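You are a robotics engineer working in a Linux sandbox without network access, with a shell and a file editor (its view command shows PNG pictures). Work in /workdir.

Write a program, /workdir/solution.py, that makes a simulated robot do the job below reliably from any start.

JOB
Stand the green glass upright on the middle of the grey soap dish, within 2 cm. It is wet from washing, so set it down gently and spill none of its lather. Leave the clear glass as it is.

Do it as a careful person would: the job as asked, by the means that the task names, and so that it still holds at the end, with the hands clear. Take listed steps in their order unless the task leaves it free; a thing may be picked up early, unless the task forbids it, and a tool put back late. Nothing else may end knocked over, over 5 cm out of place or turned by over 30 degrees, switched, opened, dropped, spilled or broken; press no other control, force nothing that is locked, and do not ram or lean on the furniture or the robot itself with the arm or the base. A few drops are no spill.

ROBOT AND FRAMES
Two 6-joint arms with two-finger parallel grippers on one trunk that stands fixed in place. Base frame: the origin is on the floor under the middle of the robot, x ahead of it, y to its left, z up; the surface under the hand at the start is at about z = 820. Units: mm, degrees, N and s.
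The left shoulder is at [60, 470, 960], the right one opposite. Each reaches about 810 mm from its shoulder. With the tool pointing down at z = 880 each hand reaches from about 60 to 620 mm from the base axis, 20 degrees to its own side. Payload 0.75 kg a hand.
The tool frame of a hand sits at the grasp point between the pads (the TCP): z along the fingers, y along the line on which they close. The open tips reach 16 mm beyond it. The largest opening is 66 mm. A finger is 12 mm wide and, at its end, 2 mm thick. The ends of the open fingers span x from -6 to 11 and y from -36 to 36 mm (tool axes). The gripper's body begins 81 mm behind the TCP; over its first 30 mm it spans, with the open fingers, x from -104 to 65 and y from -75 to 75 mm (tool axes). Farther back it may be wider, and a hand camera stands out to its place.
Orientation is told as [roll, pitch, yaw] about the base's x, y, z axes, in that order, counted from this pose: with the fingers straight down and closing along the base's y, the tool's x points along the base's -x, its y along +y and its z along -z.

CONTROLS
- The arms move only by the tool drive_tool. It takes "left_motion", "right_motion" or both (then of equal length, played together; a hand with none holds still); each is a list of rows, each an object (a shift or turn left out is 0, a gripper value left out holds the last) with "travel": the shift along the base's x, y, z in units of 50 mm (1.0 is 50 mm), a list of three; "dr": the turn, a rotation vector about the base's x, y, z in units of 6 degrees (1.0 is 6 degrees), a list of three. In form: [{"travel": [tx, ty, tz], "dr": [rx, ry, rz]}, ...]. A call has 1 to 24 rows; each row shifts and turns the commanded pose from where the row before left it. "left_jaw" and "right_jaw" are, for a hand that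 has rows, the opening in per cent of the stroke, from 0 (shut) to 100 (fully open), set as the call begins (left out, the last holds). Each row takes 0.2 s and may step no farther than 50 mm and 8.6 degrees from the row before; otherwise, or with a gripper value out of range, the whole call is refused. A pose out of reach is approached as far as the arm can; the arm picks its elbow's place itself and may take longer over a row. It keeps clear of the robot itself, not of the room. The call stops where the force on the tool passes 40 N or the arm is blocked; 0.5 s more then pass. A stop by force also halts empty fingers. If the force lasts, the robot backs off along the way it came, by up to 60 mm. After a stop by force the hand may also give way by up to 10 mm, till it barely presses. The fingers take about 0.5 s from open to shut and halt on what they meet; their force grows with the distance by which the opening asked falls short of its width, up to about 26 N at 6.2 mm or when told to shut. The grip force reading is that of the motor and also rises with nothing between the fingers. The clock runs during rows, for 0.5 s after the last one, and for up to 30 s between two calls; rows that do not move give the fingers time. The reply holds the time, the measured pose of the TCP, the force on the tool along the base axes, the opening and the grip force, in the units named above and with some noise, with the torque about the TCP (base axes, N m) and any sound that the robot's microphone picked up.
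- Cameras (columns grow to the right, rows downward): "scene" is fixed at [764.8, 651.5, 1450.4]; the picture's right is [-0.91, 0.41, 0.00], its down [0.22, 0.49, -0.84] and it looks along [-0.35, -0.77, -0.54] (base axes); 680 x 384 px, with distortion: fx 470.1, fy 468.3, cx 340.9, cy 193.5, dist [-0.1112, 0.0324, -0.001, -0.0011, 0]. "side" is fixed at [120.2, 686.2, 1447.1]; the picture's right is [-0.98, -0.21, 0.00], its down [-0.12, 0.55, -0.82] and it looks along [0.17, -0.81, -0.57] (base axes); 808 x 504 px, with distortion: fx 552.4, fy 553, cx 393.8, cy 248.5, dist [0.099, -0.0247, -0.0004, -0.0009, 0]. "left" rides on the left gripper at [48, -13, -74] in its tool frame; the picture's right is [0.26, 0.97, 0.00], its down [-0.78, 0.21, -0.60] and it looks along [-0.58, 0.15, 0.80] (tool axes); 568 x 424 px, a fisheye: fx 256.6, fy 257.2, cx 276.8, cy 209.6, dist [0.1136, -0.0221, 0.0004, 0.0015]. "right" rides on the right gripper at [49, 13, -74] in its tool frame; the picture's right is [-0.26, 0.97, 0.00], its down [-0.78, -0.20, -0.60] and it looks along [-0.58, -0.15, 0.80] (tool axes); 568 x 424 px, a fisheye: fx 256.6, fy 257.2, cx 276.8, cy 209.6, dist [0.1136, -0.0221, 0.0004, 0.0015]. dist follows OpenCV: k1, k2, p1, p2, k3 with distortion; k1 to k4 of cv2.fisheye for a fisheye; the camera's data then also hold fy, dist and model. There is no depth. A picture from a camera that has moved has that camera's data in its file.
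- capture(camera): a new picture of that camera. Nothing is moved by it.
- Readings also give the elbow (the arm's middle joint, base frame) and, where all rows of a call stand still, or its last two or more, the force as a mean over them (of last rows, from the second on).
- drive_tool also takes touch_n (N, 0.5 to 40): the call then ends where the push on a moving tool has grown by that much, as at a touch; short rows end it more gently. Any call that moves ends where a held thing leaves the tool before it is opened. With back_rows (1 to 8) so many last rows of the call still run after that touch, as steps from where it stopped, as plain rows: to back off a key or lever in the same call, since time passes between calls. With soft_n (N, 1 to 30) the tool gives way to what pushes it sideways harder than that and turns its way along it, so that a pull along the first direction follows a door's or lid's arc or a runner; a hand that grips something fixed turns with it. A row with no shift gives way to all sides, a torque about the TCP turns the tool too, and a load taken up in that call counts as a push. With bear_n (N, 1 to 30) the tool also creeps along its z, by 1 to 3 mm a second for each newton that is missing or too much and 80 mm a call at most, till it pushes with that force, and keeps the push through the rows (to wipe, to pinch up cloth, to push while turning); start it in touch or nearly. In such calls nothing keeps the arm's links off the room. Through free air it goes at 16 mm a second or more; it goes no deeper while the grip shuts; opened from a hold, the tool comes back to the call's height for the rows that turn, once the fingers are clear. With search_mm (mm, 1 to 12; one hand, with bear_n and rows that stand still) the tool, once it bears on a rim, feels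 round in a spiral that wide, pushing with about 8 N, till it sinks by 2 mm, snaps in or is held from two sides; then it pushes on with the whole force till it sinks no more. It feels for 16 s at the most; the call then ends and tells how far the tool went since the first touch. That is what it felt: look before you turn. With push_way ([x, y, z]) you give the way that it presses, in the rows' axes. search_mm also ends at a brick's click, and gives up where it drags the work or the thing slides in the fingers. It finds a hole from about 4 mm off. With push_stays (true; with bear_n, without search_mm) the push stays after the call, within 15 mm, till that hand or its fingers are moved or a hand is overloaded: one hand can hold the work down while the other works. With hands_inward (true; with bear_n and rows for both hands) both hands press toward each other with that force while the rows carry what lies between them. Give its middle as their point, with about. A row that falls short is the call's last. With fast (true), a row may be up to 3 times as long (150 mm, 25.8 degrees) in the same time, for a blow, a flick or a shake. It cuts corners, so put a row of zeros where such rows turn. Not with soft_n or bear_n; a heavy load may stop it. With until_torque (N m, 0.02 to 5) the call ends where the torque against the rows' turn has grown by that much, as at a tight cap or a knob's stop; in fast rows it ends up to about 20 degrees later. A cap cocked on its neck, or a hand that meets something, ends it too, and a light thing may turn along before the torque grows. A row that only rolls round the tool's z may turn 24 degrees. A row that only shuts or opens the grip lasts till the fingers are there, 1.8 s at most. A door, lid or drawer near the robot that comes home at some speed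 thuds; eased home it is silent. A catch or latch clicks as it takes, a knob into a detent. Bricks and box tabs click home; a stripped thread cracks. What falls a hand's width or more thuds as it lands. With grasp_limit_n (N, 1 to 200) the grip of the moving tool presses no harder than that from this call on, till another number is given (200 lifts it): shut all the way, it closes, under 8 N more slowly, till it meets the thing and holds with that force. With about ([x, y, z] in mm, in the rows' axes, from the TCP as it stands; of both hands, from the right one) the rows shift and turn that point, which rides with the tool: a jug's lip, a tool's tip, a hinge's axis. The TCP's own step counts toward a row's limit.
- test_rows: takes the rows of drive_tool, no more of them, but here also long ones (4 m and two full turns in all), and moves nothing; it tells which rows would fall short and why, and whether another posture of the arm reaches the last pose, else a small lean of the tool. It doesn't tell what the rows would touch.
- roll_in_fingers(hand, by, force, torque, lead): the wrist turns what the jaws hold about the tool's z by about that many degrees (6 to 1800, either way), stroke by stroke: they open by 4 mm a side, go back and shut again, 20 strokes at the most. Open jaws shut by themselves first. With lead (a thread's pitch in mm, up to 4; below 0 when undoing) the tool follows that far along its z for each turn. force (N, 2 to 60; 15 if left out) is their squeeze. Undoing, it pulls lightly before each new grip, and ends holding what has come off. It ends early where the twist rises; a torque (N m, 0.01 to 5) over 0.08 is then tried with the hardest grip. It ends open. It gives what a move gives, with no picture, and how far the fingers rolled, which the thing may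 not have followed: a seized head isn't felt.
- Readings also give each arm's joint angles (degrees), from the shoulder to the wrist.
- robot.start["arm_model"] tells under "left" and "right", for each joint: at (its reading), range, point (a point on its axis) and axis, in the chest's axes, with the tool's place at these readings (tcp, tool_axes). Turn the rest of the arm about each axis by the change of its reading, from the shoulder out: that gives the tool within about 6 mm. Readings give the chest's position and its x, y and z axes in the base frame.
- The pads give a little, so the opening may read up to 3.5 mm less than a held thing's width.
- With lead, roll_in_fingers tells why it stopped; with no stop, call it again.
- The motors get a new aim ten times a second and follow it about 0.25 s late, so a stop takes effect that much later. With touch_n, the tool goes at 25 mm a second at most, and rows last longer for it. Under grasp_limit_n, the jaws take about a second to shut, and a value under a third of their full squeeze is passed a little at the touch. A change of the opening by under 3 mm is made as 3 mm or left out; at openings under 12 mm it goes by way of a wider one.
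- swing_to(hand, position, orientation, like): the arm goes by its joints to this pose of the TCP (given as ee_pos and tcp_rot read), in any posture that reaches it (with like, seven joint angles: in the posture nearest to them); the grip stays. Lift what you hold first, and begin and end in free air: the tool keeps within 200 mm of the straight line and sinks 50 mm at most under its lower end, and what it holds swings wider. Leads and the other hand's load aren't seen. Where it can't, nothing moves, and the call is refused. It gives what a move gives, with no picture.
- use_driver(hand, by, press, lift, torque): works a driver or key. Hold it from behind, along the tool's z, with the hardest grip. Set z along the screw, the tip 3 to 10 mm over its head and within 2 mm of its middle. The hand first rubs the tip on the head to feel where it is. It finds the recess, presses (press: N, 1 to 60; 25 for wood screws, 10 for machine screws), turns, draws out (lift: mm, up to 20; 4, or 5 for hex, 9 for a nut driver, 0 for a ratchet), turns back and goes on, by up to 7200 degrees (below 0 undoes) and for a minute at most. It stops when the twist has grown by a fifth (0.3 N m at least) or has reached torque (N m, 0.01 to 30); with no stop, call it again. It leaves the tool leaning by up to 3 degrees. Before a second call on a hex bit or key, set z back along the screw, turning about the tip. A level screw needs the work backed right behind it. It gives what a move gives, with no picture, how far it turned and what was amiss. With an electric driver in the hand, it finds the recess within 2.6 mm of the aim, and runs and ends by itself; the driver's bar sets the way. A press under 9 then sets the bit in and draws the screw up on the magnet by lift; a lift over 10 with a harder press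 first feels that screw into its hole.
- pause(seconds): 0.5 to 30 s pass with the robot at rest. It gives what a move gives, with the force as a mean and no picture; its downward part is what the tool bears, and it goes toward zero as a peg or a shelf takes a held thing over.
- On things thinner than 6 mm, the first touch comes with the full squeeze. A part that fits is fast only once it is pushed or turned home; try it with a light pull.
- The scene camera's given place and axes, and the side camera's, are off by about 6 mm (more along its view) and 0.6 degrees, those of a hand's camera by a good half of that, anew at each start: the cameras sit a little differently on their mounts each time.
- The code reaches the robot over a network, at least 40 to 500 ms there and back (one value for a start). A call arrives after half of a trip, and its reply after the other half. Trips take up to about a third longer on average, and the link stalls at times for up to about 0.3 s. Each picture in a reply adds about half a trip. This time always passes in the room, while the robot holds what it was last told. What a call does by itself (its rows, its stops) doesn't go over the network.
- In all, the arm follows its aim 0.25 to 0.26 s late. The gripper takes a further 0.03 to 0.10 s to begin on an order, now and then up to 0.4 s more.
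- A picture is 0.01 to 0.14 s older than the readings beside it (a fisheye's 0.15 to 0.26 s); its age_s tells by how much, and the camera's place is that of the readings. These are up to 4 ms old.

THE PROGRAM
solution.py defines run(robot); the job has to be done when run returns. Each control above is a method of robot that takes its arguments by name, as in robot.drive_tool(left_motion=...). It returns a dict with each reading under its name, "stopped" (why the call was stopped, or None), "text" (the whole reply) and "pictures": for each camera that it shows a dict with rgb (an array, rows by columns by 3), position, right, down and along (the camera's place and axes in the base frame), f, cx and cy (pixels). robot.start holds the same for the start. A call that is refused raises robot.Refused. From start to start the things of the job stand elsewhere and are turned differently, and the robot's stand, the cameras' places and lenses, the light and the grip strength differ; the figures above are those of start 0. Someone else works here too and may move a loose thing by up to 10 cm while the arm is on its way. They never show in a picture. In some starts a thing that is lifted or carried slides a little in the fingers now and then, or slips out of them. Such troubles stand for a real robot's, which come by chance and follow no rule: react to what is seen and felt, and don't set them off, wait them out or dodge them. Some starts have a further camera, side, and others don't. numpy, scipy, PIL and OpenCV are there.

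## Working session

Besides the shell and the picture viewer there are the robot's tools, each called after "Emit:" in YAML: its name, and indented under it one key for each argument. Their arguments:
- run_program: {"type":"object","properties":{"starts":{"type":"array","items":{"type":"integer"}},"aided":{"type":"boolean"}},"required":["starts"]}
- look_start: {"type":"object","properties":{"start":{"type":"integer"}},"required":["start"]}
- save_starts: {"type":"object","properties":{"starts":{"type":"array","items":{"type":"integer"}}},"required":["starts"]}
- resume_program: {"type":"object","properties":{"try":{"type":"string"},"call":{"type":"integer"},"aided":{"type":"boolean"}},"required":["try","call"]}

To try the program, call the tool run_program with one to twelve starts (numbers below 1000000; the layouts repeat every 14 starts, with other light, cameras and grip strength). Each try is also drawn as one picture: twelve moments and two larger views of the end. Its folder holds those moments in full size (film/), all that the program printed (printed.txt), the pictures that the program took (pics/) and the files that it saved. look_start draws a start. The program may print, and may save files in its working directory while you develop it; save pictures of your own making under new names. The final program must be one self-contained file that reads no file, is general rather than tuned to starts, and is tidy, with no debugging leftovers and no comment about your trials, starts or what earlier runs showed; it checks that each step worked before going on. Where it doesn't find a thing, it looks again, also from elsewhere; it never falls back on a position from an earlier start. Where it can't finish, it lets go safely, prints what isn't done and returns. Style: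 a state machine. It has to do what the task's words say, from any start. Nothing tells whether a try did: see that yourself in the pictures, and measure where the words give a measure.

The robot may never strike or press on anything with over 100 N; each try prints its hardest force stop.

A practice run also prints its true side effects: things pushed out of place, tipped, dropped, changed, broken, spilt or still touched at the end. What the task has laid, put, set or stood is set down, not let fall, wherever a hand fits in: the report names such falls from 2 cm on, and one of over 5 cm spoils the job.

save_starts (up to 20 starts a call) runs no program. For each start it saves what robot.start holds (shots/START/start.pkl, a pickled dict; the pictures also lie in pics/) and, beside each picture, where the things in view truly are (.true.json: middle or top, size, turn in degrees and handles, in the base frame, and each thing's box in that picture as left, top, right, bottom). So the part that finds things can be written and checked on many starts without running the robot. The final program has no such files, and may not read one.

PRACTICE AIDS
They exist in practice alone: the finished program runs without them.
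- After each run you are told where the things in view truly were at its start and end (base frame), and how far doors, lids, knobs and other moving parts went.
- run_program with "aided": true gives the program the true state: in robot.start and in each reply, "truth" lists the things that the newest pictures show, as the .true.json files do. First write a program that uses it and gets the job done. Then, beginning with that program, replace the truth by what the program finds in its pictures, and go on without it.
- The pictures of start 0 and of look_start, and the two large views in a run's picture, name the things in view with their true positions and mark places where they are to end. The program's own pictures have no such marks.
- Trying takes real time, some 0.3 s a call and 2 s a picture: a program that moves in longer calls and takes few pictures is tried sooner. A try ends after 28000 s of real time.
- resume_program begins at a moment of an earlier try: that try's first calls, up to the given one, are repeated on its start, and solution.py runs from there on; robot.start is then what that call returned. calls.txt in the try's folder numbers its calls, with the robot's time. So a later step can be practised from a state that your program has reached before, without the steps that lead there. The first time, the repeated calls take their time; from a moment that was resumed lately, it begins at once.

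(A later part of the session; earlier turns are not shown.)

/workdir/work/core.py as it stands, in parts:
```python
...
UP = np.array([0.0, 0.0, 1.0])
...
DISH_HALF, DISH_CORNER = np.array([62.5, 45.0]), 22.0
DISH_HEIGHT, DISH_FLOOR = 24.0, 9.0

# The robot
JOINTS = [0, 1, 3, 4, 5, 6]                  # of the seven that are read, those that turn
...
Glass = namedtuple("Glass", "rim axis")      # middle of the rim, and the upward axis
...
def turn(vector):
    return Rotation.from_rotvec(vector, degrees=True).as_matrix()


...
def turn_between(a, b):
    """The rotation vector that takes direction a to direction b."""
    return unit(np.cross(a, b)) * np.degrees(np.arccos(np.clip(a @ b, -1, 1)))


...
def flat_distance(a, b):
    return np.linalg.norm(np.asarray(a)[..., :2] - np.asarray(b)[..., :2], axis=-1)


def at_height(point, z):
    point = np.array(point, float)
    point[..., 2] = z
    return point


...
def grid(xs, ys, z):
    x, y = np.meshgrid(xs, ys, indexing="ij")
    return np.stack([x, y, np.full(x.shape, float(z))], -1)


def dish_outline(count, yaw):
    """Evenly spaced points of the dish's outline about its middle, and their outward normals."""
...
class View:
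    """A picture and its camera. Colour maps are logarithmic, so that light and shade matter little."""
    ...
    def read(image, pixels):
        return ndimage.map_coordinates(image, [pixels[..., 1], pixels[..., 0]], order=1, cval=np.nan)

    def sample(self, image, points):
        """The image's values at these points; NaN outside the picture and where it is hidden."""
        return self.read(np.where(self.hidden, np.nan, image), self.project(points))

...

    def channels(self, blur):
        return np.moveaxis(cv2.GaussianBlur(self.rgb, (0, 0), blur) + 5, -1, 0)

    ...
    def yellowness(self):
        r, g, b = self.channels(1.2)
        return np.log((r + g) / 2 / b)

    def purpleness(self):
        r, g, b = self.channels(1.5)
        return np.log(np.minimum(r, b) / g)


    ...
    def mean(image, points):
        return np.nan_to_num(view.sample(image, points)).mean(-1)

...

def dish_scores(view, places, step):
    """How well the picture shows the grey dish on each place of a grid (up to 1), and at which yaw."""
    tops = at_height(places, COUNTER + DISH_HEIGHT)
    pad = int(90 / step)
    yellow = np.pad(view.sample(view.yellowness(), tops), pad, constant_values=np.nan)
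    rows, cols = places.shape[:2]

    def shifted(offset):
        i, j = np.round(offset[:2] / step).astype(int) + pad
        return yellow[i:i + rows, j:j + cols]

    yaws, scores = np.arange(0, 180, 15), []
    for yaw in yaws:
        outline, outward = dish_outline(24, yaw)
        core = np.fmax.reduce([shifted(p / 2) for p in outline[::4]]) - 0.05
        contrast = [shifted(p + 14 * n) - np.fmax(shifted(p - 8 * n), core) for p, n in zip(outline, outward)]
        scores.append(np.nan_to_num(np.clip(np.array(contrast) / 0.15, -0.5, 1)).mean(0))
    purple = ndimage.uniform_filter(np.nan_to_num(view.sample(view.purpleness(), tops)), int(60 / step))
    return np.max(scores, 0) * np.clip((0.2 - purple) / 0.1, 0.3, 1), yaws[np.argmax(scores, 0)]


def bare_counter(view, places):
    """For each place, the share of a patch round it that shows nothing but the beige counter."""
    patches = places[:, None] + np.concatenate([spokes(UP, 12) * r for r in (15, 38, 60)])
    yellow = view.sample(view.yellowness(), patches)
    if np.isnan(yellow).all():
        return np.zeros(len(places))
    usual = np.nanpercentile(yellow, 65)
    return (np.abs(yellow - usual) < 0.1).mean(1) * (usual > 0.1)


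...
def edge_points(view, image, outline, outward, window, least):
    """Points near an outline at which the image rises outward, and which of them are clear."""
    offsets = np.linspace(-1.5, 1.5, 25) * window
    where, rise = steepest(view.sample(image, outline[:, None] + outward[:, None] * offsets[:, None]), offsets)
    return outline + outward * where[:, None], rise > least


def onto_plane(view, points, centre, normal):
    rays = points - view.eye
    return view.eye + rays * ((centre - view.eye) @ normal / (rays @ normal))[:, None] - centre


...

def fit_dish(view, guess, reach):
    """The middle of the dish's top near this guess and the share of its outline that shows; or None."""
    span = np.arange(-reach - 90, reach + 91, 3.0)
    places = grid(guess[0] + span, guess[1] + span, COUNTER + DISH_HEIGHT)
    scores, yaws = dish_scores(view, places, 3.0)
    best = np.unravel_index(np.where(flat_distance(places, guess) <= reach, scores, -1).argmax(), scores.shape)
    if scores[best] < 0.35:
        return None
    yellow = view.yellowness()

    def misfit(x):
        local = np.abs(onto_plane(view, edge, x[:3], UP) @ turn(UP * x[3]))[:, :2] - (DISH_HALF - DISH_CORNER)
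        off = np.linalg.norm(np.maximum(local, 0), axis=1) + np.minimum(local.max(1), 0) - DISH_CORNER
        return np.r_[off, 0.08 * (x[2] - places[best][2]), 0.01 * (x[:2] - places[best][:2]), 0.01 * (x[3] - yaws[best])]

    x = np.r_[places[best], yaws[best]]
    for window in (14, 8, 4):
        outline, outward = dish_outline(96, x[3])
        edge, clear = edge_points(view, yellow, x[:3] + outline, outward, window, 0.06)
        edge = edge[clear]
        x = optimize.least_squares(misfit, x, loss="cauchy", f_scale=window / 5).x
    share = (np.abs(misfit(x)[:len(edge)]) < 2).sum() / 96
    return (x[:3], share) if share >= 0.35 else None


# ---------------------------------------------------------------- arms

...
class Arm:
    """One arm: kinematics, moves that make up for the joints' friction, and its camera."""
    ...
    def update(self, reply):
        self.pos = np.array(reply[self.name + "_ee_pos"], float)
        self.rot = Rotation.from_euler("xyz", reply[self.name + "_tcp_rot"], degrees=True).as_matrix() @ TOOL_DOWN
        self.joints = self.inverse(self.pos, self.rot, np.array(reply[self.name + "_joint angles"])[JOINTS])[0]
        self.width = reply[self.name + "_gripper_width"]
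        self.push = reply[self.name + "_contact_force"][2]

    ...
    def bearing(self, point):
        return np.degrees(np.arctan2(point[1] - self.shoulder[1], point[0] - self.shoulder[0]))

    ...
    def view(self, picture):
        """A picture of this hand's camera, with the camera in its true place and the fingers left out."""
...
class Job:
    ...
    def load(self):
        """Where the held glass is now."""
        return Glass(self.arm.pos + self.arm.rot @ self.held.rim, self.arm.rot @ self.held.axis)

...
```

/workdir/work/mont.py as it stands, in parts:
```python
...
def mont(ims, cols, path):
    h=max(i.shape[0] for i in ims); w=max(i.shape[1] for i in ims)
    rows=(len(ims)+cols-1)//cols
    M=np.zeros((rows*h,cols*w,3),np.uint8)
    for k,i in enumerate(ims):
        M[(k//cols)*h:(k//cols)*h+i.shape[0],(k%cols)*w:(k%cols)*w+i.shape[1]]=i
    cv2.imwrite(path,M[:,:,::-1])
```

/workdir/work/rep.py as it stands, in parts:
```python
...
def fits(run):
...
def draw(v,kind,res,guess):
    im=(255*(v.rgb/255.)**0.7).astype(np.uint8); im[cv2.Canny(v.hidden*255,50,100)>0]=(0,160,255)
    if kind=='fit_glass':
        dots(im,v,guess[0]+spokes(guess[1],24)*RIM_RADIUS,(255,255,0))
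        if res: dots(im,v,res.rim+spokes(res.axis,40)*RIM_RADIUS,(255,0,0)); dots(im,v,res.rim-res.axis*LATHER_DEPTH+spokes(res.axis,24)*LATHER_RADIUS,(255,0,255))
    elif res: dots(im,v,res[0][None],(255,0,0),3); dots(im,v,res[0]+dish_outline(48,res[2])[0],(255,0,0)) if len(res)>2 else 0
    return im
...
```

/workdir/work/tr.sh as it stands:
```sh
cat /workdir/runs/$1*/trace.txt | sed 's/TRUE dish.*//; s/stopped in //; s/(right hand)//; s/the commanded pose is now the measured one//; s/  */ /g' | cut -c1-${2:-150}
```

View /workdir/work/o.png

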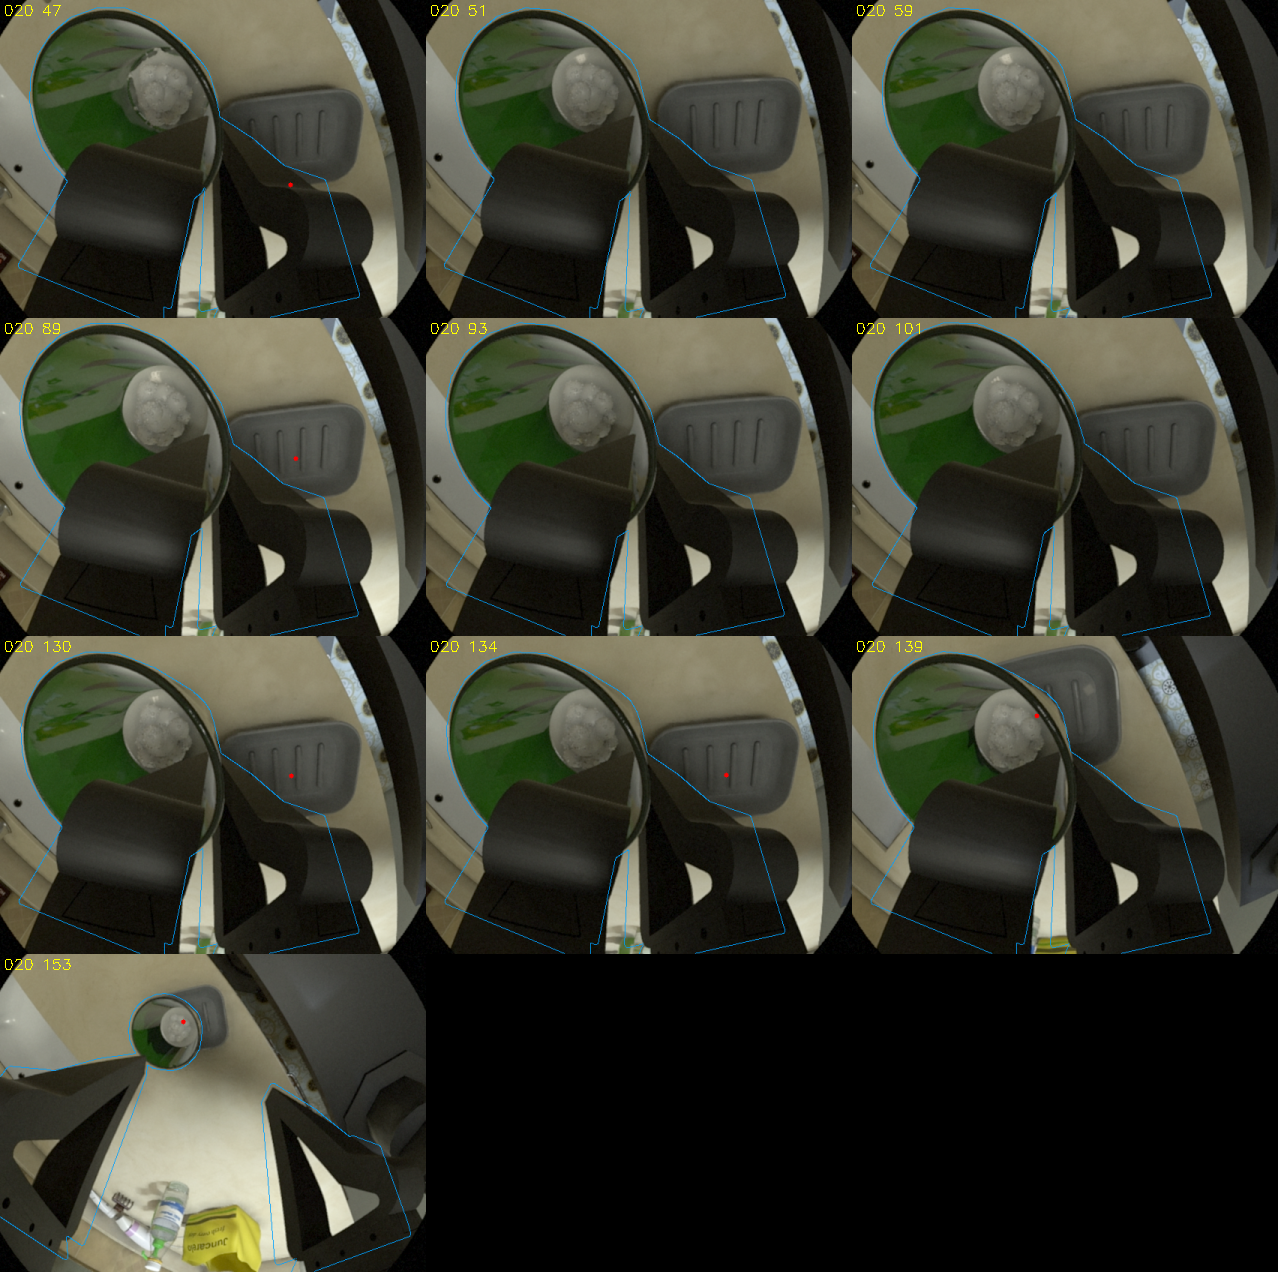

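```bash
cd /workdir/work; cat > dset.py <<'E'
import sys,glob,pickle; from rep import *
out=[]
for d in sorted(glob.glob('/workdir/runs/01[5-9]*')+glob.glob('/workdir/runs/02*')):
    run=d.split('/')[-1]
    try: F=list(fits(run+'/'[:0])) if False else None
    except: pass
    try:
        g=None;stand=None
        st,log=pickle.load(open(d+'/log.pkl','rb'))
    except Exception as e: print(run,e); continue
    class F: start=st
    if 'arm_model' not in st: continue
    arms={h:Arm(F,h) for h in('left','right')}
    for i,e in enumerate(log):
        if e[0]=='capture': pic=list(e[2]['pictures'].values())[0]; k=i+1; tr=e[2].get('truth',[]); h=e[1]['camera']
        if e[0]=='drive_tool':
            for a in arms.values(): a.update(e[2])
        if e[0]=='fit_glass' and e[2] is not None:
            g=Glass(*e[2]); a=arms[h]
            if 20<a.width<50 and g.rim[2]<902: stand=turn(-UP*a.bearing(g.rim))@g.axis
        if e[0]=='fit_dish':
            a=arms[h]; v=a.view(pic); v.hidden|=np.unpackbits(e[1][1])[:v.hidden.size].reshape(v.hidden.shape)
            tg=[t for t in tr if t['name']=='glass' and t['size'][2]==75]; td=[t for t in tr if t['name']=='soap dish']
            if not tg or not td: continue
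            kind='verify' if a.width>50 else 'over' if flat_distance(g.rim,e[1][2])<40 else 'sight'
            v.rgb=v.rgb.astype(np.uint8)
            out.append(dict(run=run,k=k,kind=kind,view=v.__dict__,guess=e[1][2],reach=e[1][3],old=e[2],glass=tuple(g),up=turn(UP*a.bearing(g.rim))@stand,tg=tg[0],td=td[0]))
pickle.dump(out,open('dset.pkl','wb')); print(len(out),Counter(o['kind'] for o in out)); print(out[0]['td'],out[0]['tg'])
E
python dset.py
cat > d1.py <<'E'
import sys,pickle; from rep import *
D=pickle.load(open('dset.pkl','rb'))
def mk(o):
    v=View.__new__(View); v.__dict__.update(o['view']); v.rgb=v.rgb.astype(np.float32); return v
if __name__=='__main__':
  ims=[]
  for o in D:
    if o['run']=='020_start12' and o['k'] in(51,93,134):
        v=mk(o); guess=o['guess']; span=np.arange(-220,221,3.0)
        places=grid(guess[0]+span,guess[1]+span,844)
        sc,yaws=dish_scores(v,places,3.0); b=np.unravel_index(sc.argmax(),sc.shape); print(sc[b],places[b],yaws[b],o['td']['centre'])
        y=np.nan_to_num(v.sample(v.yellowness(),places),nan=-1); print(np.percentile(y[y>-1],[5,25,50,75,95]))
        ims+= [cv2.resize(cv2.applyColorMap(np.uint8(np.clip(a,0,1)*255),cv2.COLORMAP_JET)[...,::-1],None,fx=3,fy=3,interpolation=0) for a in (y*2+0.2,sc*2)]
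  mont(ims,2,'o.png')
E
python d1.py
```

```text
017_start1 [Errno 2] No such file or directory: '/workdir/runs/017_start1/log.pkl'
017_start13 [Errno 2] No such file or directory: '/workdir/runs/017_start13/log.pkl'
63 Counter({'sight': 32, 'verify': 23, 'over': 8})
{'name': 'soap dish', 'centre': [320.0, 156.0, 832.0], 'size': [125.0, 90.0, 24.0], 'yaw': 82.0, 'tilt': 0, 'foot_top_z': [820.0, 844.0]} {'name': 'glass', 'centre': [372.0, 63.0, 907.0], 'size': [86.0, 84.0, 75.0], 'yaw': 69.0, 'tilt': 1, 'foot_top_z': [868.0, 945.0]}
0.56037724 [282.2 140.  844. ] 0 [297.0, 150.0, 832.0]
[0.1 0.2 0.3 0.3 0.4]
0.53855354 [279.9 140.  844. ] 0 [297.0, 150.0, 832.0]
[0.1 0.2 0.3 0.3 0.4]
0.5203636 [303.4 137.6 844. ] 150 [297.0, 150.0, 832.0]
[0.1 0.2 0.3 0.4 0.4]
```

View /workdir/work/o.png

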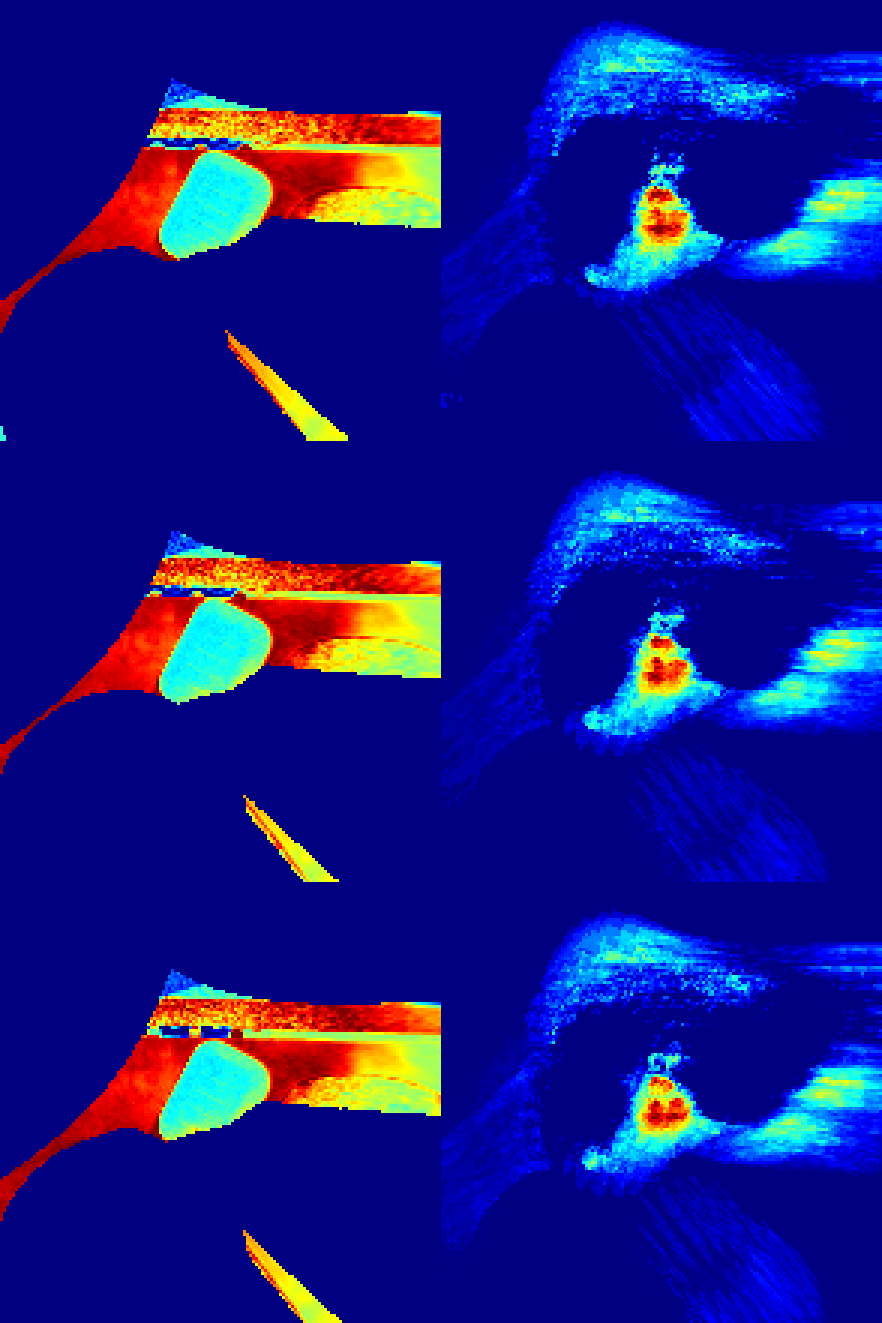

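```bash
cd /workdir/work; python - <<'E'
s=open('core.py').read()
a=s.index('def dish_scores'); b=s.index('def bare_counter')
s=s[:a]+'''def dish_scores(view, tops, step):
    """How well the picture shows the grey dish's top on each place of a grid (up to 1), for each of DISH_YAWS."""
    pad = int(90 / step)
    yellow = np.pad(view.sample(view.yellowness(), tops), pad, constant_values=np.nan)
    rows, cols = tops.shape[:2]

    def shifted(offset):
        i, j = np.round(offset[:2] / step).astype(int) + pad
        return yellow[i:i + rows, j:j + cols]

    scores = []
    for yaw in DISH_YAWS:
        outline, outward = dish_outline(24, yaw)
        core = np.fmax.reduce([shifted(p / 2) for p in outline[::4]]) - 0.05
        contrast = [shifted(p + (2 * step + 2) * n) - np.fmax(shifted(p - (step + 2) * n), core)
                    for p, n in zip(outline, outward)]
        scores.append(np.nan_to_num(np.clip(np.array(contrast) / 0.15, -0.5, 1)).mean(0))
    purple = ndimage.uniform_filter(np.nan_to_num(view.sample(view.purpleness(), tops)), int(60 / step))
    return np.array(scores) * np.clip((0.2 - purple) / 0.1, 0.3, 1)


'''+s[b:]
a=s.index('def fit_dish'); b=s.index('# ---------------------------------------------------------------- arms')
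s=s[:a]+'''def refine_dish(view, centre, yaw):
    """Fit the dish's top to its edges: (the share of its outline that shows, its middle)."""
    yellow, first = view.yellowness(), np.r_[centre, yaw]

    def misfit(x):
        local = np.abs(onto_plane(view, edge, x[:3], UP) @ turn(UP * x[3]))[:, :2] - (DISH_HALF - DISH_CORNER)
        off = np.linalg.norm(np.maximum(local, 0), axis=1) + np.minimum(local.max(1), 0) - DISH_CORNER
        return np.r_[off, (x - first) * [0.01, 0.01, 0.1, 0.01]]

    x, slack = first, np.array([30, 30, 12, 20])
    for window in (10, 6, 4):
        outline, outward = dish_outline(96, x[3])
        edge, clear = edge_points(view, yellow, x[:3] + outline, outward, window, 0.06)
        edge = edge[clear]
        x = optimize.least_squares(misfit, x, bounds=(first - slack, first + slack), loss="cauchy", f_scale=window / 5).x
    return (np.abs(misfit(x)[:len(edge)]) < 1.5).sum() / 96, x[:3]


def fit_dish(view, guess, reach, least=0.35):
    """The middle of the dish's top near this guess, if at least this share of its outline shows; else None."""
    span = np.arange(-reach - 90, reach + 91, 3.0)
    tops = grid(guess[0] + span, guess[1] + span, guess[2])
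    scores = np.where(flat_distance(tops, guess) <= reach, dish_scores(view, tops, 3.0), -1).reshape(len(DISH_YAWS), -1)
    fits = [refine_dish(view, tops.reshape(-1, 3)[scores[i].argmax()], DISH_YAWS[i])
            for i in np.argsort(-scores.max(1))[:5] if scores[i].max() > 0.6 * least]
    share, centre = max(fits, key=lambda fit: fit[0], default=(0, None))
    return centre if share >= least else None


'''+s[b:]
s=s.replace('DISH_HEIGHT, DISH_FLOOR = 24.0, 9.0\n','DISH_HEIGHT, DISH_FLOOR = 24.0, 9.0\nDISH_YAWS = np.arange(0, 180, 12)\n')
s=s.replace('''    def channels(self, blur):''','''    def level(self, vertical, pivot):
        """Turn the camera about this point, so that what it sees as the vertical points up."""
        rot = turn(turn_between(vertical, UP))
        self.eye, self.axes = pivot + rot @ (self.eye - pivot), self.axes @ rot.T

    def channels(self, blur):''')
open('core.py','w').write(s)
E
cat > d2.py <<'E'
from d1 import *
import core, multiprocessing as mp
def one(o):
    v=mk(o); g=Glass(*o['glass']); up=o['up'] if o['kind']!='verify' or MODE==0 else g.axis
    v.level(up,g.rim); axis=turn(turn_between(up,UP))@g.axis
    S=[]; rd=RD
    def r(*a): x=rd(*a); S.append(x[0]); return x
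    core.refine_dish=r
    guess=at_height(o['guess'],840 if o['kind']!='verify' else g.rim[2]-60)
    t=time.time(); c=core.fit_dish(v,guess,o['reach'],0.2 if o['kind']=='over' else 0.35); t=time.time()-t
    true=np.array(o['td']['centre'])+[0,0,12]-o['tg']['centre']
    e=None if c is None else c-(g.rim-37.5*axis)-true
    eo=None if o['old'] is None else o['old'][0]-(g.rim-37.5*g.axis)-true
    return e,eo,S,t
RD=core.refine_dish; MODE=int(sys.argv[1])
if len(sys.argv)>2: core.DISH_HALF=np.array([62.5,45])-float(sys.argv[2]); core.DISH_CORNER=float(sys.argv[3])
R=mp.Pool(8).map(one,D)
for kind in('sight','over','verify'):
    E=[];Sh=[]
    for o,(e,eo,S,t) in zip(D,R):
        if o['kind']!=kind: continue
        if len(sys.argv)<=2: print(kind,o['run'],o['k'],e,'old',eo,np.round(np.array(S)*100),'%.1fs'%t)
        if e is not None: E.append(e); Sh.append(max(S))
    E=np.array(E); print(kind,len(E),'mean',E.mean(0),'rms',np.sqrt((E**2).mean(0)),'share %.3f'%np.mean(Sh))
E
nproc; python d2.py 0
```

```text
2
sight 015_start1 43 [-4.4 -1.5 -2.7] old [-7.4 -3.6 -6.2] [62. 62. 64. 57. 35.] 0.3s
sight 015_start3 47 [-1.4 -2.5 -4.4] old [ 1.1 -2.2 -3.4] [68. 69. 69. 61. 40.] 0.5s
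sight 015_start7 44 [ 1.   2.5 -3.1] old [ 1.7  3.3 -1.3] [60. 59. 61. 59. 34.] 0.5s
sight 016_start9 46 [ 2.6  4.5 -1.7] old [ 5.3  5.1 -6.8] [58. 58. 56. 58. 36.] 0.5s
sight 018_start13 69 [ 0.9 -2.  -4.6] old [ -0.7  -5.3 -10.9] [74. 72. 71. 50. 28.] 0.5s
sight 018_start6 81 [6.8 7.9 3. ] old [10.5  8.7 -8.7] [64. 64. 62. 47. 42.] 0.6s
sight 018_start7 74 [ 0.1  3.3 -2.2] old [ 0.3  4.1 -0.6] [60. 58. 60. 35. 59.] 0.5s
sight 018_start9 71 [ 2.1  4.3 -0.1] old [ 5.7  5.5 -5.7] [61. 61. 62. 56. 31.] 0.4s
sight 018_start9 75 [ 2.   4.5 -0.7] old [ 5.9  5.6 -6.3] [59. 59. 59. 54. 18.] 0.5s
sight 019_start0 48 [-3.5 -2.6 -3.4] old None [72. 73. 73. 65. 48.] 0.5s
sight 019_start0 56 [-3.1 -2.5 -2.8] old [-5.6 -4.  -4.9] [71. 71. 71. 59. 23.] 0.5s
sight 019_start10 46 [ 7.9  3.4 -5.6] old [11.4  5.2 -9.2] [53. 53. 33. 51. 33.] 0.4s
sight 019_start2 44 [ 2.4  3.4 -3.9] old [  3.3   3.  -10.4] [56. 56. 55. 30. 35.] 0.4s
sight 019_start2 48 [ 2.7  4.5 -2.5] old [ 4.   3.6 -7.8] [65. 67. 66. 40. 35.] 0.5s
sight 019_start4 49 [-9.3 -2.5 -0.5] old [-10.4  -2.1   0.7] [59. 59. 58. 35. 30.] 0.5s
sight 019_start5 46 [-0.5 -1.3 -1.4] old [-6.1 -2.7 -5.9] [58. 58. 58. 45. 39.] 0.4s
sight 019_start8 45 [-0.  -2.4 -4.8] old [-0.4 -2.6 -4.4] [62. 62. 62. 54. 36.] 0.4s
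sight 020_start11 78 [ 7.3  4.3 -1.5] old [10.   5.9 -3.7] [52. 51. 51. 36. 36.] 0.4s
sight 020_start11 82 [ 5.6  5.  -0.4] old [ 7.8  6.7 -3.2] [59. 59. 59. 33. 34.] 0.5s
sight 020_start12 47 [-2.3  4.5 -3.6] old [12.7  2.5 39. ] [56. 38. 56. 55. 36.] 0.5s
sight 020_start12 51 [ 0.7  3.1 -0.5] old None [66. 62. 64. 64. 16.] 0.4s
sight 020_start12 59 [-0.6  4.7 -2.9] old None [56. 56. 35. 38. 57.] 0.4s
sight 020_start12 89 [ 0.3  2.6 -3.6] old [  7.2   1.3 -10.9] [54. 53. 34. 34. 54.] 0.4s
sight 020_start12 93 [ 1.5  2.  -2.3] old None [55. 57. 55. 32. 31.] 0.5s
sight 020_start12 101 [ 0.6  4.1 -3.2] old None [55. 54. 36. 35. 53.] 0.5s
sight 020_start12 130 [ 0.4  4.1 -3.4] old [  6.7   3.2 -10.8] [57. 57. 35. 38. 56.] 0.5s
sight 020_start12 134 [ 1.   3.1 -2.5] old [  6.4   2.7 -11.2] [55. 55. 22. 54. 36.] 0.5s
sight 020_start15 49 [-4.3 -1.7 -3.4] old [-7.3 -3.6 -6.2] [62. 64. 62. 51. 34.] 0.5s
sight 020_start17 49 [-4.3 -1.5 -2. ] old [-0.8 -1.  -3.2] [72. 72. 72. 46. 52.] 0.3s
sight 020_start20 82 [6.7 7.5 2. ] old [10.3  8.3 -7.7] [60. 61. 59. 50. 40.] 0.4s
sight 020_start27 71 [ 1.7 -2.1 -3.8] old [ -0.1  -5.2 -10.3] [54. 55. 54. 40. 33.] 0.3s
sight 020_start27 75 [-3.4  0.7 -0.8] old [-5.1 -1.4 -7.6] [56. 56. 57. 40. 34.] 0.5s
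sight 32 mean [ 0.5  1.9 -2.3] rms [3.8 3.7 2.9] share 0.610
over 020_start11 88 [ 2.1  5.7 11.2] old None [24. 22. 22. 27. 23.] 0.5s
over 020_start11 121 [ 2.9  4.2 10.9] old None [24. 25. 23. 18. 18.] 0.5s
over 020_start12 139 [-1.8  0.1 -2.3] old [ 2.7 -0.7 -5.1] [46. 34. 46. 34. 46.] 0.4s
over 020_start15 55 [ 3.3 -0.7 -3.5] old None [40. 40. 29. 30. 29.] 0.4s
over 020_start17 55 [ 0.4 -0.9 -2.5] old None [30. 45. 45. 35. 45.] 0.4s
over 020_start20 88 [-0.8  2.6 -2.1] old None [28. 29. 29.  6. 21.] 0.3s
over 020_start20 119 [-0.7  0.3 -3.6] old None [35. 35. 31. 29. 36.] 0.3s
over 020_start27 81 [ 4.8 -1.1 -6.2] old None [32. 21. 24. 22. 23.] 0.2s
over 8 mean [1.3 1.3 0.2] rms [2.5 2.7 6.4] share 0.350
verify 015_start1 59 [ 1.4 -0.4 -5.2] old [ 0.4 -1.9 -4.3] [50. 49. 38. 50. 18.] 0.6s
verify 015_start3 63 [ 0.9 -0.3 -4.8] old [ 1.3  0.2 -5.3] [46. 46. 47. 38. 46.] 0.5s
verify 015_start7 61 [ 0.8  0.5 -6.1] old [ 0.8  1.2 -5.1] [60. 60. 24. 60. 11.] 0.5s
verify 016_start9 62 [ 0.7  1.2 -4.9] old [ 1.9  0.5 -7.1] [48. 48. 48. 30. 49.] 0.5s
verify 018_start13 84 [ 1.4  0.3 -7.6] old [ 0.9 -1.7 -5.7] [57. 56. 57. 17. 34.] 0.5s
verify 018_start6 96 [-0.6  1.2 -9.3] old [ 1.9  1.4 -9.9] [61. 61. 61. 17. 33.] 0.5s
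verify 018_start6 123 [  0.5  -0.6 -10.2] old [ 2.9 -0.5 -8.5] [53. 53. 54. 34. 14.] 0.6s
verify 018_start7 91 [ 1.2  0.  -8. ] old [ 1.2  0.7 -7.8] [59. 59. 22. 59. 34.] 0.5s
verify 018_start9 92 [ 0.4  0.7 -3.2] old [ 1.6  1.  -4.8] [49. 50. 50. 31. 49.] 0.5s
verify 019_start0 71 [ 0.1 -0.1 -4.8] old [-0.6 -1.6 -5.2] [53. 57. 52. 54. 32.] 0.5s
verify 019_start10 61 [-0.7  1.3 -3.6] old [ 0.6  2.1 -3.5] [54. 52. 15. 41. 53.] 0.5s
verify 019_start2 64 [ 1.1  0.1 -3.6] old [ 1.5 -0.7 -3. ] [54. 54. 54. 28. 28.] 0.4s
verify 019_start4 67 [-0.4  0.5 -3. ] old [ 0.7 -6.2 83.2] [56. 55. 55. 51. 38.] 0.4s
verify 019_start5 62 [ 1.7  0.5 -7.2] old [ 0.6 -1.2 -9.3] [46. 46. 29. 36. 44.] 0.4s
verify 019_start8 61 [ 1.2  0.4 -5.9] old [ 1.   0.3 -6.4] [56. 27. 56. 56. 16.] 0.5s
verify 020_start11 102 [-0.4  0.8 -3.7] old [ 0.9  1.5 -6.1] [52. 53. 53. 52. 28.] 0.5s
verify 020_start11 134 [-0.5  1.3 -0.8] old [0.3 2.3 0. ] [65. 65. 65. 60. 34.] 0.4s
verify 020_start12 153 [ 0.2 -1.  -3.8] old [ 2. -1. -6.] [50. 50. 48. 29. 11.] 0.4s
verify 020_start15 68 [ 0.1  0.  -3.1] old [-0.9 -1.4 -2.3] [56. 56. 56. 38. 17.] 0.6s
verify 020_start17 67 [ 0.9  0.2 -4.3] old [ 1.7  0.2 -5.9] [43. 43. 44. 31. 29.] 0.4s
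verify 020_start20 101 [-0.2  0.8 -8.2] old [ 2.1  1.3 -9.1] [60. 60. 18. 32. 61.] 0.5s
verify 020_start20 132 [ 0.9  0.4 -8.8] old [ 3.1  0.9 -7.9] [60. 59. 59. 34. 17.] 0.4s
verify 020_start27 95 [ 1.2  0.4 -9.1] old [ 1.1 -1.6 -9.5] [53. 53. 17. 30. 44.] 0.5s
verify 23 mean [ 0.5  0.4 -5.6] rms [0.9 0.7 6.1] share 0.546
```

```bash
cd /workdir/work; for a in "0 0.8 22" "0 0.8 20" "0 0.8 24" "0 1.3 22" "1 0.8 22"; do echo "== $a"; python d2.py $a; done
```

```text
== 0 0.8 22
sight 32 mean [0.8 0.5 0.2] rms [3.9 3.2 1.9] share 0.615
over 8 mean [-0.1  0.3 -0.5] rms [2.  1.3 1.8] share 0.354
verify 23 mean [-0.8  0.5 -1.1] rms [1.1 0.8 2.6] share 0.551
== 0 0.8 20
sight 32 mean [ 0.6  0.7 -0.3] rms [3.9 3.3 2.2] share 0.564
over 8 mean [0.3 0.8 0.3] rms [2.1 2.3 4.4] share 0.340
verify 23 mean [-0.8  0.5 -2.3] rms [1.  0.7 3.9] share 0.509
== 0 0.8 24
sight 32 mean [0.9 0.1 0.8] rms [3.9 3.1 2. ] share 0.626
over 8 mean [-0.2  0.4  0.4] rms [1.9 1.1 1.3] share 0.359
verify 23 mean [-1.2  0.6  0.4] rms [1.3 0.8 1.6] share 0.556
== 0 1.3 22
sight 32 mean [ 0.8 -0.4  1.5] rms [4.  3.2 2.5] share 0.617
over 8 mean [-0.6  0.3  1.2] rms [1.9 1.3 2.2] share 0.354
verify 23 mean [-1.7  0.6  1.7] rms [1.8 0.9 2.9] share 0.553
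== 1 0.8 22
sight 32 mean [0.8 0.5 0.2] rms [3.9 3.2 1.9] share 0.615
over 8 mean [-0.1  0.3 -0.5] rms [2.  1.3 1.8] share 0.354
verify 23 mean [-1.2  0.6 -0.8] rms [1.4 0.8 2.6] share 0.545
```

```bash
cd /workdir/work; sh tr.sh 020_start20 150 | grep -v '^ *[0-9.]* goal' | cut -c1-130 | head -60
```

```text
 0.0 SURVEY
 0.0 PLAN
 3.9 APPROACH right [ 347.7 -232.7 1063.7] w 66.0 tilt 45 elbow 86
 11.8 cap 4 right TRUE glass [786.0, -393.0, 857.0] tilt 0 
 11.8 glass q0.78 mid [ 786.2 -390.5 844. ] axis [ 2. -2.6] d [ -4.5 19.7 -13. ]
 11.8 PLAN right [ 707. -402.4 936.7] w 36.0 tilt 45 elbow 70
 11.8 APPROACH right [ 707. -402.4 936.7] w 36.0 tilt 40 elbow 70
 13.9 cap 7 right TRUE glass [786.0, -393.0, 857.0] tilt 0 
 13.9 glass q0.86 mid [ 785.2 -391.3 843.6] axis [ 2.1 -2.4] d [-0.9 -0.7 -0.4]
 13.9 HOVER right [ 709.4 -383.3 937.9] w 36.0 tilt 40 elbow 65
 16.4 cap 10 right TRUE glass [786.0, -393.0, 857.0] tilt 0 
 16.4 glass q0.83 mid [ 786.6 -392.5 844.7] axis [ 2.1 -2.3] d [ 1.4 -1.1 1.1]
 16.4 STRADDLE right [ 730.5 -380.6 913.9] w 36.0 tilt 40 elbow 58
 19.7 cap 13 right TRUE glass [786.0, -393.0, 857.0] tilt 0 
 19.7 glass q0.78 mid [ 788.8 -393.7 846.5] axis [ 2.3 -2.7] d [ 2.4 -1.5 1.8]
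 21.7 GRIP right [ 769.9 -367.6 876. ] w 36.0 tilt 40 elbow 38
 24.2 LIFT right [ 770.1 -367.6 876.4] w 7.1 tilt 40 elbow 38
 24.2 held [-2.1 35.6 0. ] [ 34.8 19.1 -41.3]
 25.8 cap 18 right TRUE glass [792.0, -396.0, 869.0] tilt 10 
 25.8 glass q0.50 mid [ 785.5 -394.2 865.6] axis [ 1.5 -5.2] d [-4.3 -2.4 11.8]
 25.8 ALIGN right [ 770.3 -367.2 883.5] w 7.1 tilt 40 elbow 35
 28.1 STOP 20 row 3 : the force on the tool passed its limit at 40 N (the readings are from after the stop); 
 29.4 STOP 21 row 3 : the force on the tool passed its limit at 40 N (the readings are from after the stop); 
 35.2 LOWER right [ 690.2 -376.2 879.3] w 7.1 tilt 40 elbow 76
 40.4 RELEASE right [ 692.3 -375.5 875. ] w 7.1 tilt 40 elbow 77
 40.4 off [ 3. 0.2 11.1]
 45.7 PLAN right [ 636.3 -397.1 943.4] w 36.0 tilt 40 elbow 90
 45.7 APPROACH right [ 636.3 -397.1 943.4] w 36.0 tilt 15 elbow 90
 48.5 cap 33 right TRUE glass [721.0, -409.0, 857.0] tilt 0 
 48.5 glass q0.86 mid [ 716.5 -407.2 846.6] axis [ 2.2 -1.6] d [ 10.2 -2.7 -11.4]
 48.5 PLAN right [ 652.1 -400. 956.7] w 36.0 tilt 15 elbow 52
 48.5 APPROACH right [ 652.1 -400. 956.7] w 36.0 tilt 20 elbow 52
 50.9 cap 36 right TRUE glass [721.0, -409.0, 857.0] tilt 0 
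 50.9 glass q0.86 mid [ 717.2 -407.1 846.5] axis [ 2.1 -2. ] d [ 0.7 -0.2 -0.2]
 50.9 HOVER right [ 661. -401.8 944.8] w 36.0 tilt 20 elbow 58
 53.4 cap 39 right TRUE glass [721.0, -409.0, 857.0] tilt 0 
 53.4 glass q0.86 mid [ 719.2 -408.5 847.4] axis [ 2.2 -1.8] d [ 2. -1.3 0.9]
 53.4 STRADDLE right [ 670.8 -396. 912.5] w 36.0 tilt 20 elbow 57
 56.5 cap 42 right TRUE glass [721.0, -409.0, 857.0] tilt 0 
 56.5 glass q0.83 mid [ 721.8 -410.2 848.5] axis [ 2.5 -2.2] d [ 2.9 -1.9 1.1]
 59.7 GRIP right [ 698.5 -387.9 863.9] w 36.0 tilt 20 elbow 47
 62.1 LIFT right [ 699.1 -388.4 865.2] w 4.8 tilt 20 elbow 47
 62.1 held [ 0.3 38. -15.9] [ 18.7 15. -52. ]
 65.0 cap 48 right TRUE glass [731.0, -406.0, 904.0] tilt 9 
 65.0 glass q0.60 mid [ 731.2 -407.1 895.6] axis [-3.6 -3.7] d [2.5 3.2 3. ]
 65.0 CARRY right [ 701.3 -389. 908. ] w 4.8 tilt 20 elbow 38
 71.6 cap 51 right TRUE glass [364.0, -40.0, 913.0] tilt 5 
 71.6 glass q0.83 mid [367.7 -48.9 905.4] axis [-0.9 -3.2] d [-0.9 -0.3 -1.3]
 71.6 ALIGN right [333.8 -60. 920.9] w 4.8 tilt 20 elbow 93
 73.8 LOWER right [334.1 -50.4 916.1] w 4.8 tilt 20 elbow 87
 85.5 RELEASE right [335.6 -50.6 868.6] w 4.8 tilt 20 elbow 92
 85.5 off [ 1.3 0.9 -6.3]
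 90.8 PLAN right [336.7 -76. 960.9] w 36.7 tilt 20 elbow 88
 95.0 APPROACH left [ 299.4 310.5 1068.4] w 66.0 tilt 0 elbow 104
 98.3 cap 68 left TRUE glass [365.0, -31.0, 857.0] tilt 0 
 98.3 glass q0.92 mid [359.9 -42.8 859.7] axis [-3.9 1.5] d [-12.6 -0.8 8.4]
 98.3 HOVER left [338.9 3.8 933.5] w 36.0 tilt 0 elbow 68
 100.3 cap 71 left TRUE glass [365.0, -31.0, 857.0] tilt 0 
 100.3 glass q0.96 mid [359.6 -43.4 860.1] axis [-3.9 1.6] d [-0.3 -0.5 0.4]
 100.3 STRADDLE left [333.3 0.4 923.4] w 36.0 tilt 0 elbow 69
```

```bash
cd /workdir/work; sh tr.sh 020_start27 150 | grep -v '^ *[0-9.]* goal' | cut -c1-130 | sed -n 6,62p; grep -l "left the tool\|leaves" ../runs/01[5-9]*/trace.txt ../runs/02*/trace.txt; grep -h STOP ../runs/01[5-9]*/trace.txt ../runs/02*/trace.txt | cut -c12-110 | sed 's/[0-9]\+//g' | sort | uniq -c
```

```text
 11.0 HOVER right [ 682.4 -383.6 941.9] w 36.0 tilt 35 elbow 66
 13.1 cap 7 right TRUE glass [761.0, -395.0, 857.0] tilt 0 
 13.1 glass q0.86 mid [ 762.6 -397.2 855.8] axis [-2.3 -0.5] d [-0.3 -0.5 0.1]
 13.1 STRADDLE right [ 707.8 -383. 926.1] w 36.0 tilt 35 elbow 60
 15.8 cap 10 right TRUE glass [761.0, -395.0, 857.0] tilt 0 
 15.8 glass q0.88 mid [ 760.7 -396.9 856.3] axis [-1.1 -1. ] d [-1.1 -0. 0.6]
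 18.3 GRIP right [ 740.4 -370.4 882.6] w 36.0 tilt 35 elbow 48
 20.5 LIFT right [ 739.6 -370. 882.4] w 6.6 tilt 35 elbow 48
 20.5 held [-1.3 35.2 -4.4] [ 30.7 14.6 -46.1]
 21.9 cap 16 right TRUE glass [766.0, -396.0, 869.0] tilt 5 
 21.9 glass q0.60 mid [ 759.5 -394.6 874. ] axis [-3.6 -4. ] d [-1.3 0.1 9. ]
 21.9 ALIGN right [ 738.6 -370.2 891.4] w 6.6 tilt 35 elbow 46
 25.1 LOWER right [ 684.7 -378.5 888.4] w 6.6 tilt 35 elbow 70
 28.3 RELEASE right [ 688. -377.3 881. ] w 6.6 tilt 35 elbow 70
 28.3 off [1.7 0.8 7.6]
 33.0 PLAN right [ 640.3 -395.3 959.7] w 36.4 tilt 35 elbow 81
 33.0 APPROACH right [ 640.3 -395.3 959.7] w 36.4 tilt 15 elbow 81
 35.2 cap 26 right TRUE glass [717.0, -406.0, 857.0] tilt 0 
 35.2 glass q0.83 mid [ 718.8 -407. 855.3] axis [-2.1 -0.1] d [10.8 -3.3 -8.8]
 35.2 PLAN right [ 650.4 -396.7 964.4] w 36.4 tilt 15 elbow 52
 35.2 APPROACH right [ 650.4 -396.7 964.4] w 36.4 tilt 20 elbow 52
 37.1 cap 29 right TRUE glass [717.0, -406.0, 857.0] tilt 0 
 37.1 glass q0.86 mid [ 718.8 -407.2 855.4] axis [-2.2 -0.2] d [-0.1 -0.3 0.1]
 37.1 HOVER right [ 659.3 -401.6 952. ] w 36.4 tilt 20 elbow 57
 39.1 cap 32 right TRUE glass [717.0, -406.0, 857.0] tilt 0 
 39.1 glass q0.86 mid [ 718.2 -407.3 855.5] axis [-1.9 -0.3] d [-0.4 -0.2 0.1]
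 39.1 STRADDLE right [ 672.1 -395.8 925.3] w 36.4 tilt 20 elbow 55
 42.0 cap 35 right TRUE glass [717.0, -406.0, 857.0] tilt 0 
 42.0 glass q0.87 mid [ 718.2 -407.5 855.9] axis [-1.9 -0.2] d [ 0. -0.1 0.4]
 42.0 GRIP right [ 691.9 -385.9 870.6] w 36.4 tilt 20 elbow 51
 44.6 LIFT right [ 689.8 -386.4 867.6] w 5.9 tilt 20 elbow 51
 44.6 held [ 2. 37.2 -15.9] [ 18.3 10.8 -53.2]
 47.0 cap 39 right TRUE glass [716.0, -405.0, 895.0] tilt 7 
 47.0 glass q0.57 mid [ 714.7 -405.4 892.7] axis [-5.1 1.5] d [-1.2 4.4 6.5]
 47.0 CARRY right [ 686.4 -387.3 901.6] w 5.9 tilt 20 elbow 46
 53.1 cap 42 right TRUE glass [382.0, -4.0, 909.0] tilt 5 
 53.1 glass q0.69 mid [376.8 -3.6 911.1] axis [-0.2 -3.9] d [-1.5 -2.4 4.6]
 53.1 ALIGN right [348.2 -11.8 916.4] w 5.9 tilt 20 elbow 81
 54.8 LOWER right [351.2 -7.3 903.7] w 5.9 tilt 20 elbow 80
 61.8 RELEASE right [352.6 -7. 866.5] w 5.9 tilt 20 elbow 84
 61.8 off [1. 1.2 4.8]
 66.5 PLAN right [346.2 -38.8 953.7] w 36.0 tilt 20 elbow 85
 70.5 APPROACH left [ 299.6 310.3 1066. ] w 66.1 tilt 0 elbow 104
 73.5 cap 56 left TRUE glass [390.0, 3.0, 857.0] tilt 0 
 73.5 glass q0.93 mid [385.5 -2.3 855.8] axis [0.9 2.9] d [ 6.3 0.7 -6.3]
 73.5 HOVER left [345.3 43.1 950.8] w 36.0 tilt 0 elbow 77
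 75.3 cap 59 left TRUE glass [390.0, 3.0, 857.0] tilt 0 
 75.3 glass q0.95 mid [387.1 -0.4 856.1] axis [0.6 2.9] d [1.3 1.8 0.3]
 75.3 STRADDLE left [359.8 37.9 924.8] w 36.0 tilt 0 elbow 76
 78.0 cap 62 left TRUE glass [390.0, 3.0, 857.0] tilt 0 
 78.0 glass q0.92 mid [388.6 2.8 856.4] axis [1.2 2.8] d [1.9 3.1 0.2]
 80.5 GRIP left [369.9 31.8 870.9] w 36.0 tilt 0 elbow 78
 82.7 LIFT left [370. 31.6 871.3] w 3.8 tilt 0 elbow 78
 82.7 held [ -0.2 -37.7 -15.7] [ -2.8 -10.7 -56.2]
 85.1 cap 68 left TRUE glass [390.0, -1.0, 896.0] tilt 1 
 85.1 glass q0.81 mid [389.7 -2.8 894.5] axis [-1.1 2.8] d [-0.6 -4.2 -0.2]
 85.1 CARRY left [370. 30.7 909.5] w 3.8 tilt 0 elbow 74
../runs/016_start13/trace.txt
      5 OP  stopped in row  (right hand): the force on the tool passed its limit at  N (the readings a
      2 OP stopped in row  (right hand): the held thing left the tool; the commanded pose is now the measu
```

```bash
cd /workdir/work; sed -i 's/elif res: dots(im,v,res\[0\]\[None\].*/elif res is not None: dots(im,v,res[None],(255,0,0),3)/' rep.py; cat > g1.py <<'E'
from rep import *
ims=[]
for run,ks in (('020_start20',(18,48)),('020_start27',(16,39,42)),('019_start10',(13,43)),('020_start12',(14,47))):
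    for k,kind,v,guess,reach,old,tr,arm in fits(run):
        if kind=='fit_glass' and k in ks:
            im=draw(v,kind,Glass(*old),guess); cv2.putText(im,f'{run} {k}',(3,415),0,0.5,(255,255,0),1); ims.append(im)
mont(ims,3,'o.png')
E
python g1.py
```

```text
(no output)
```

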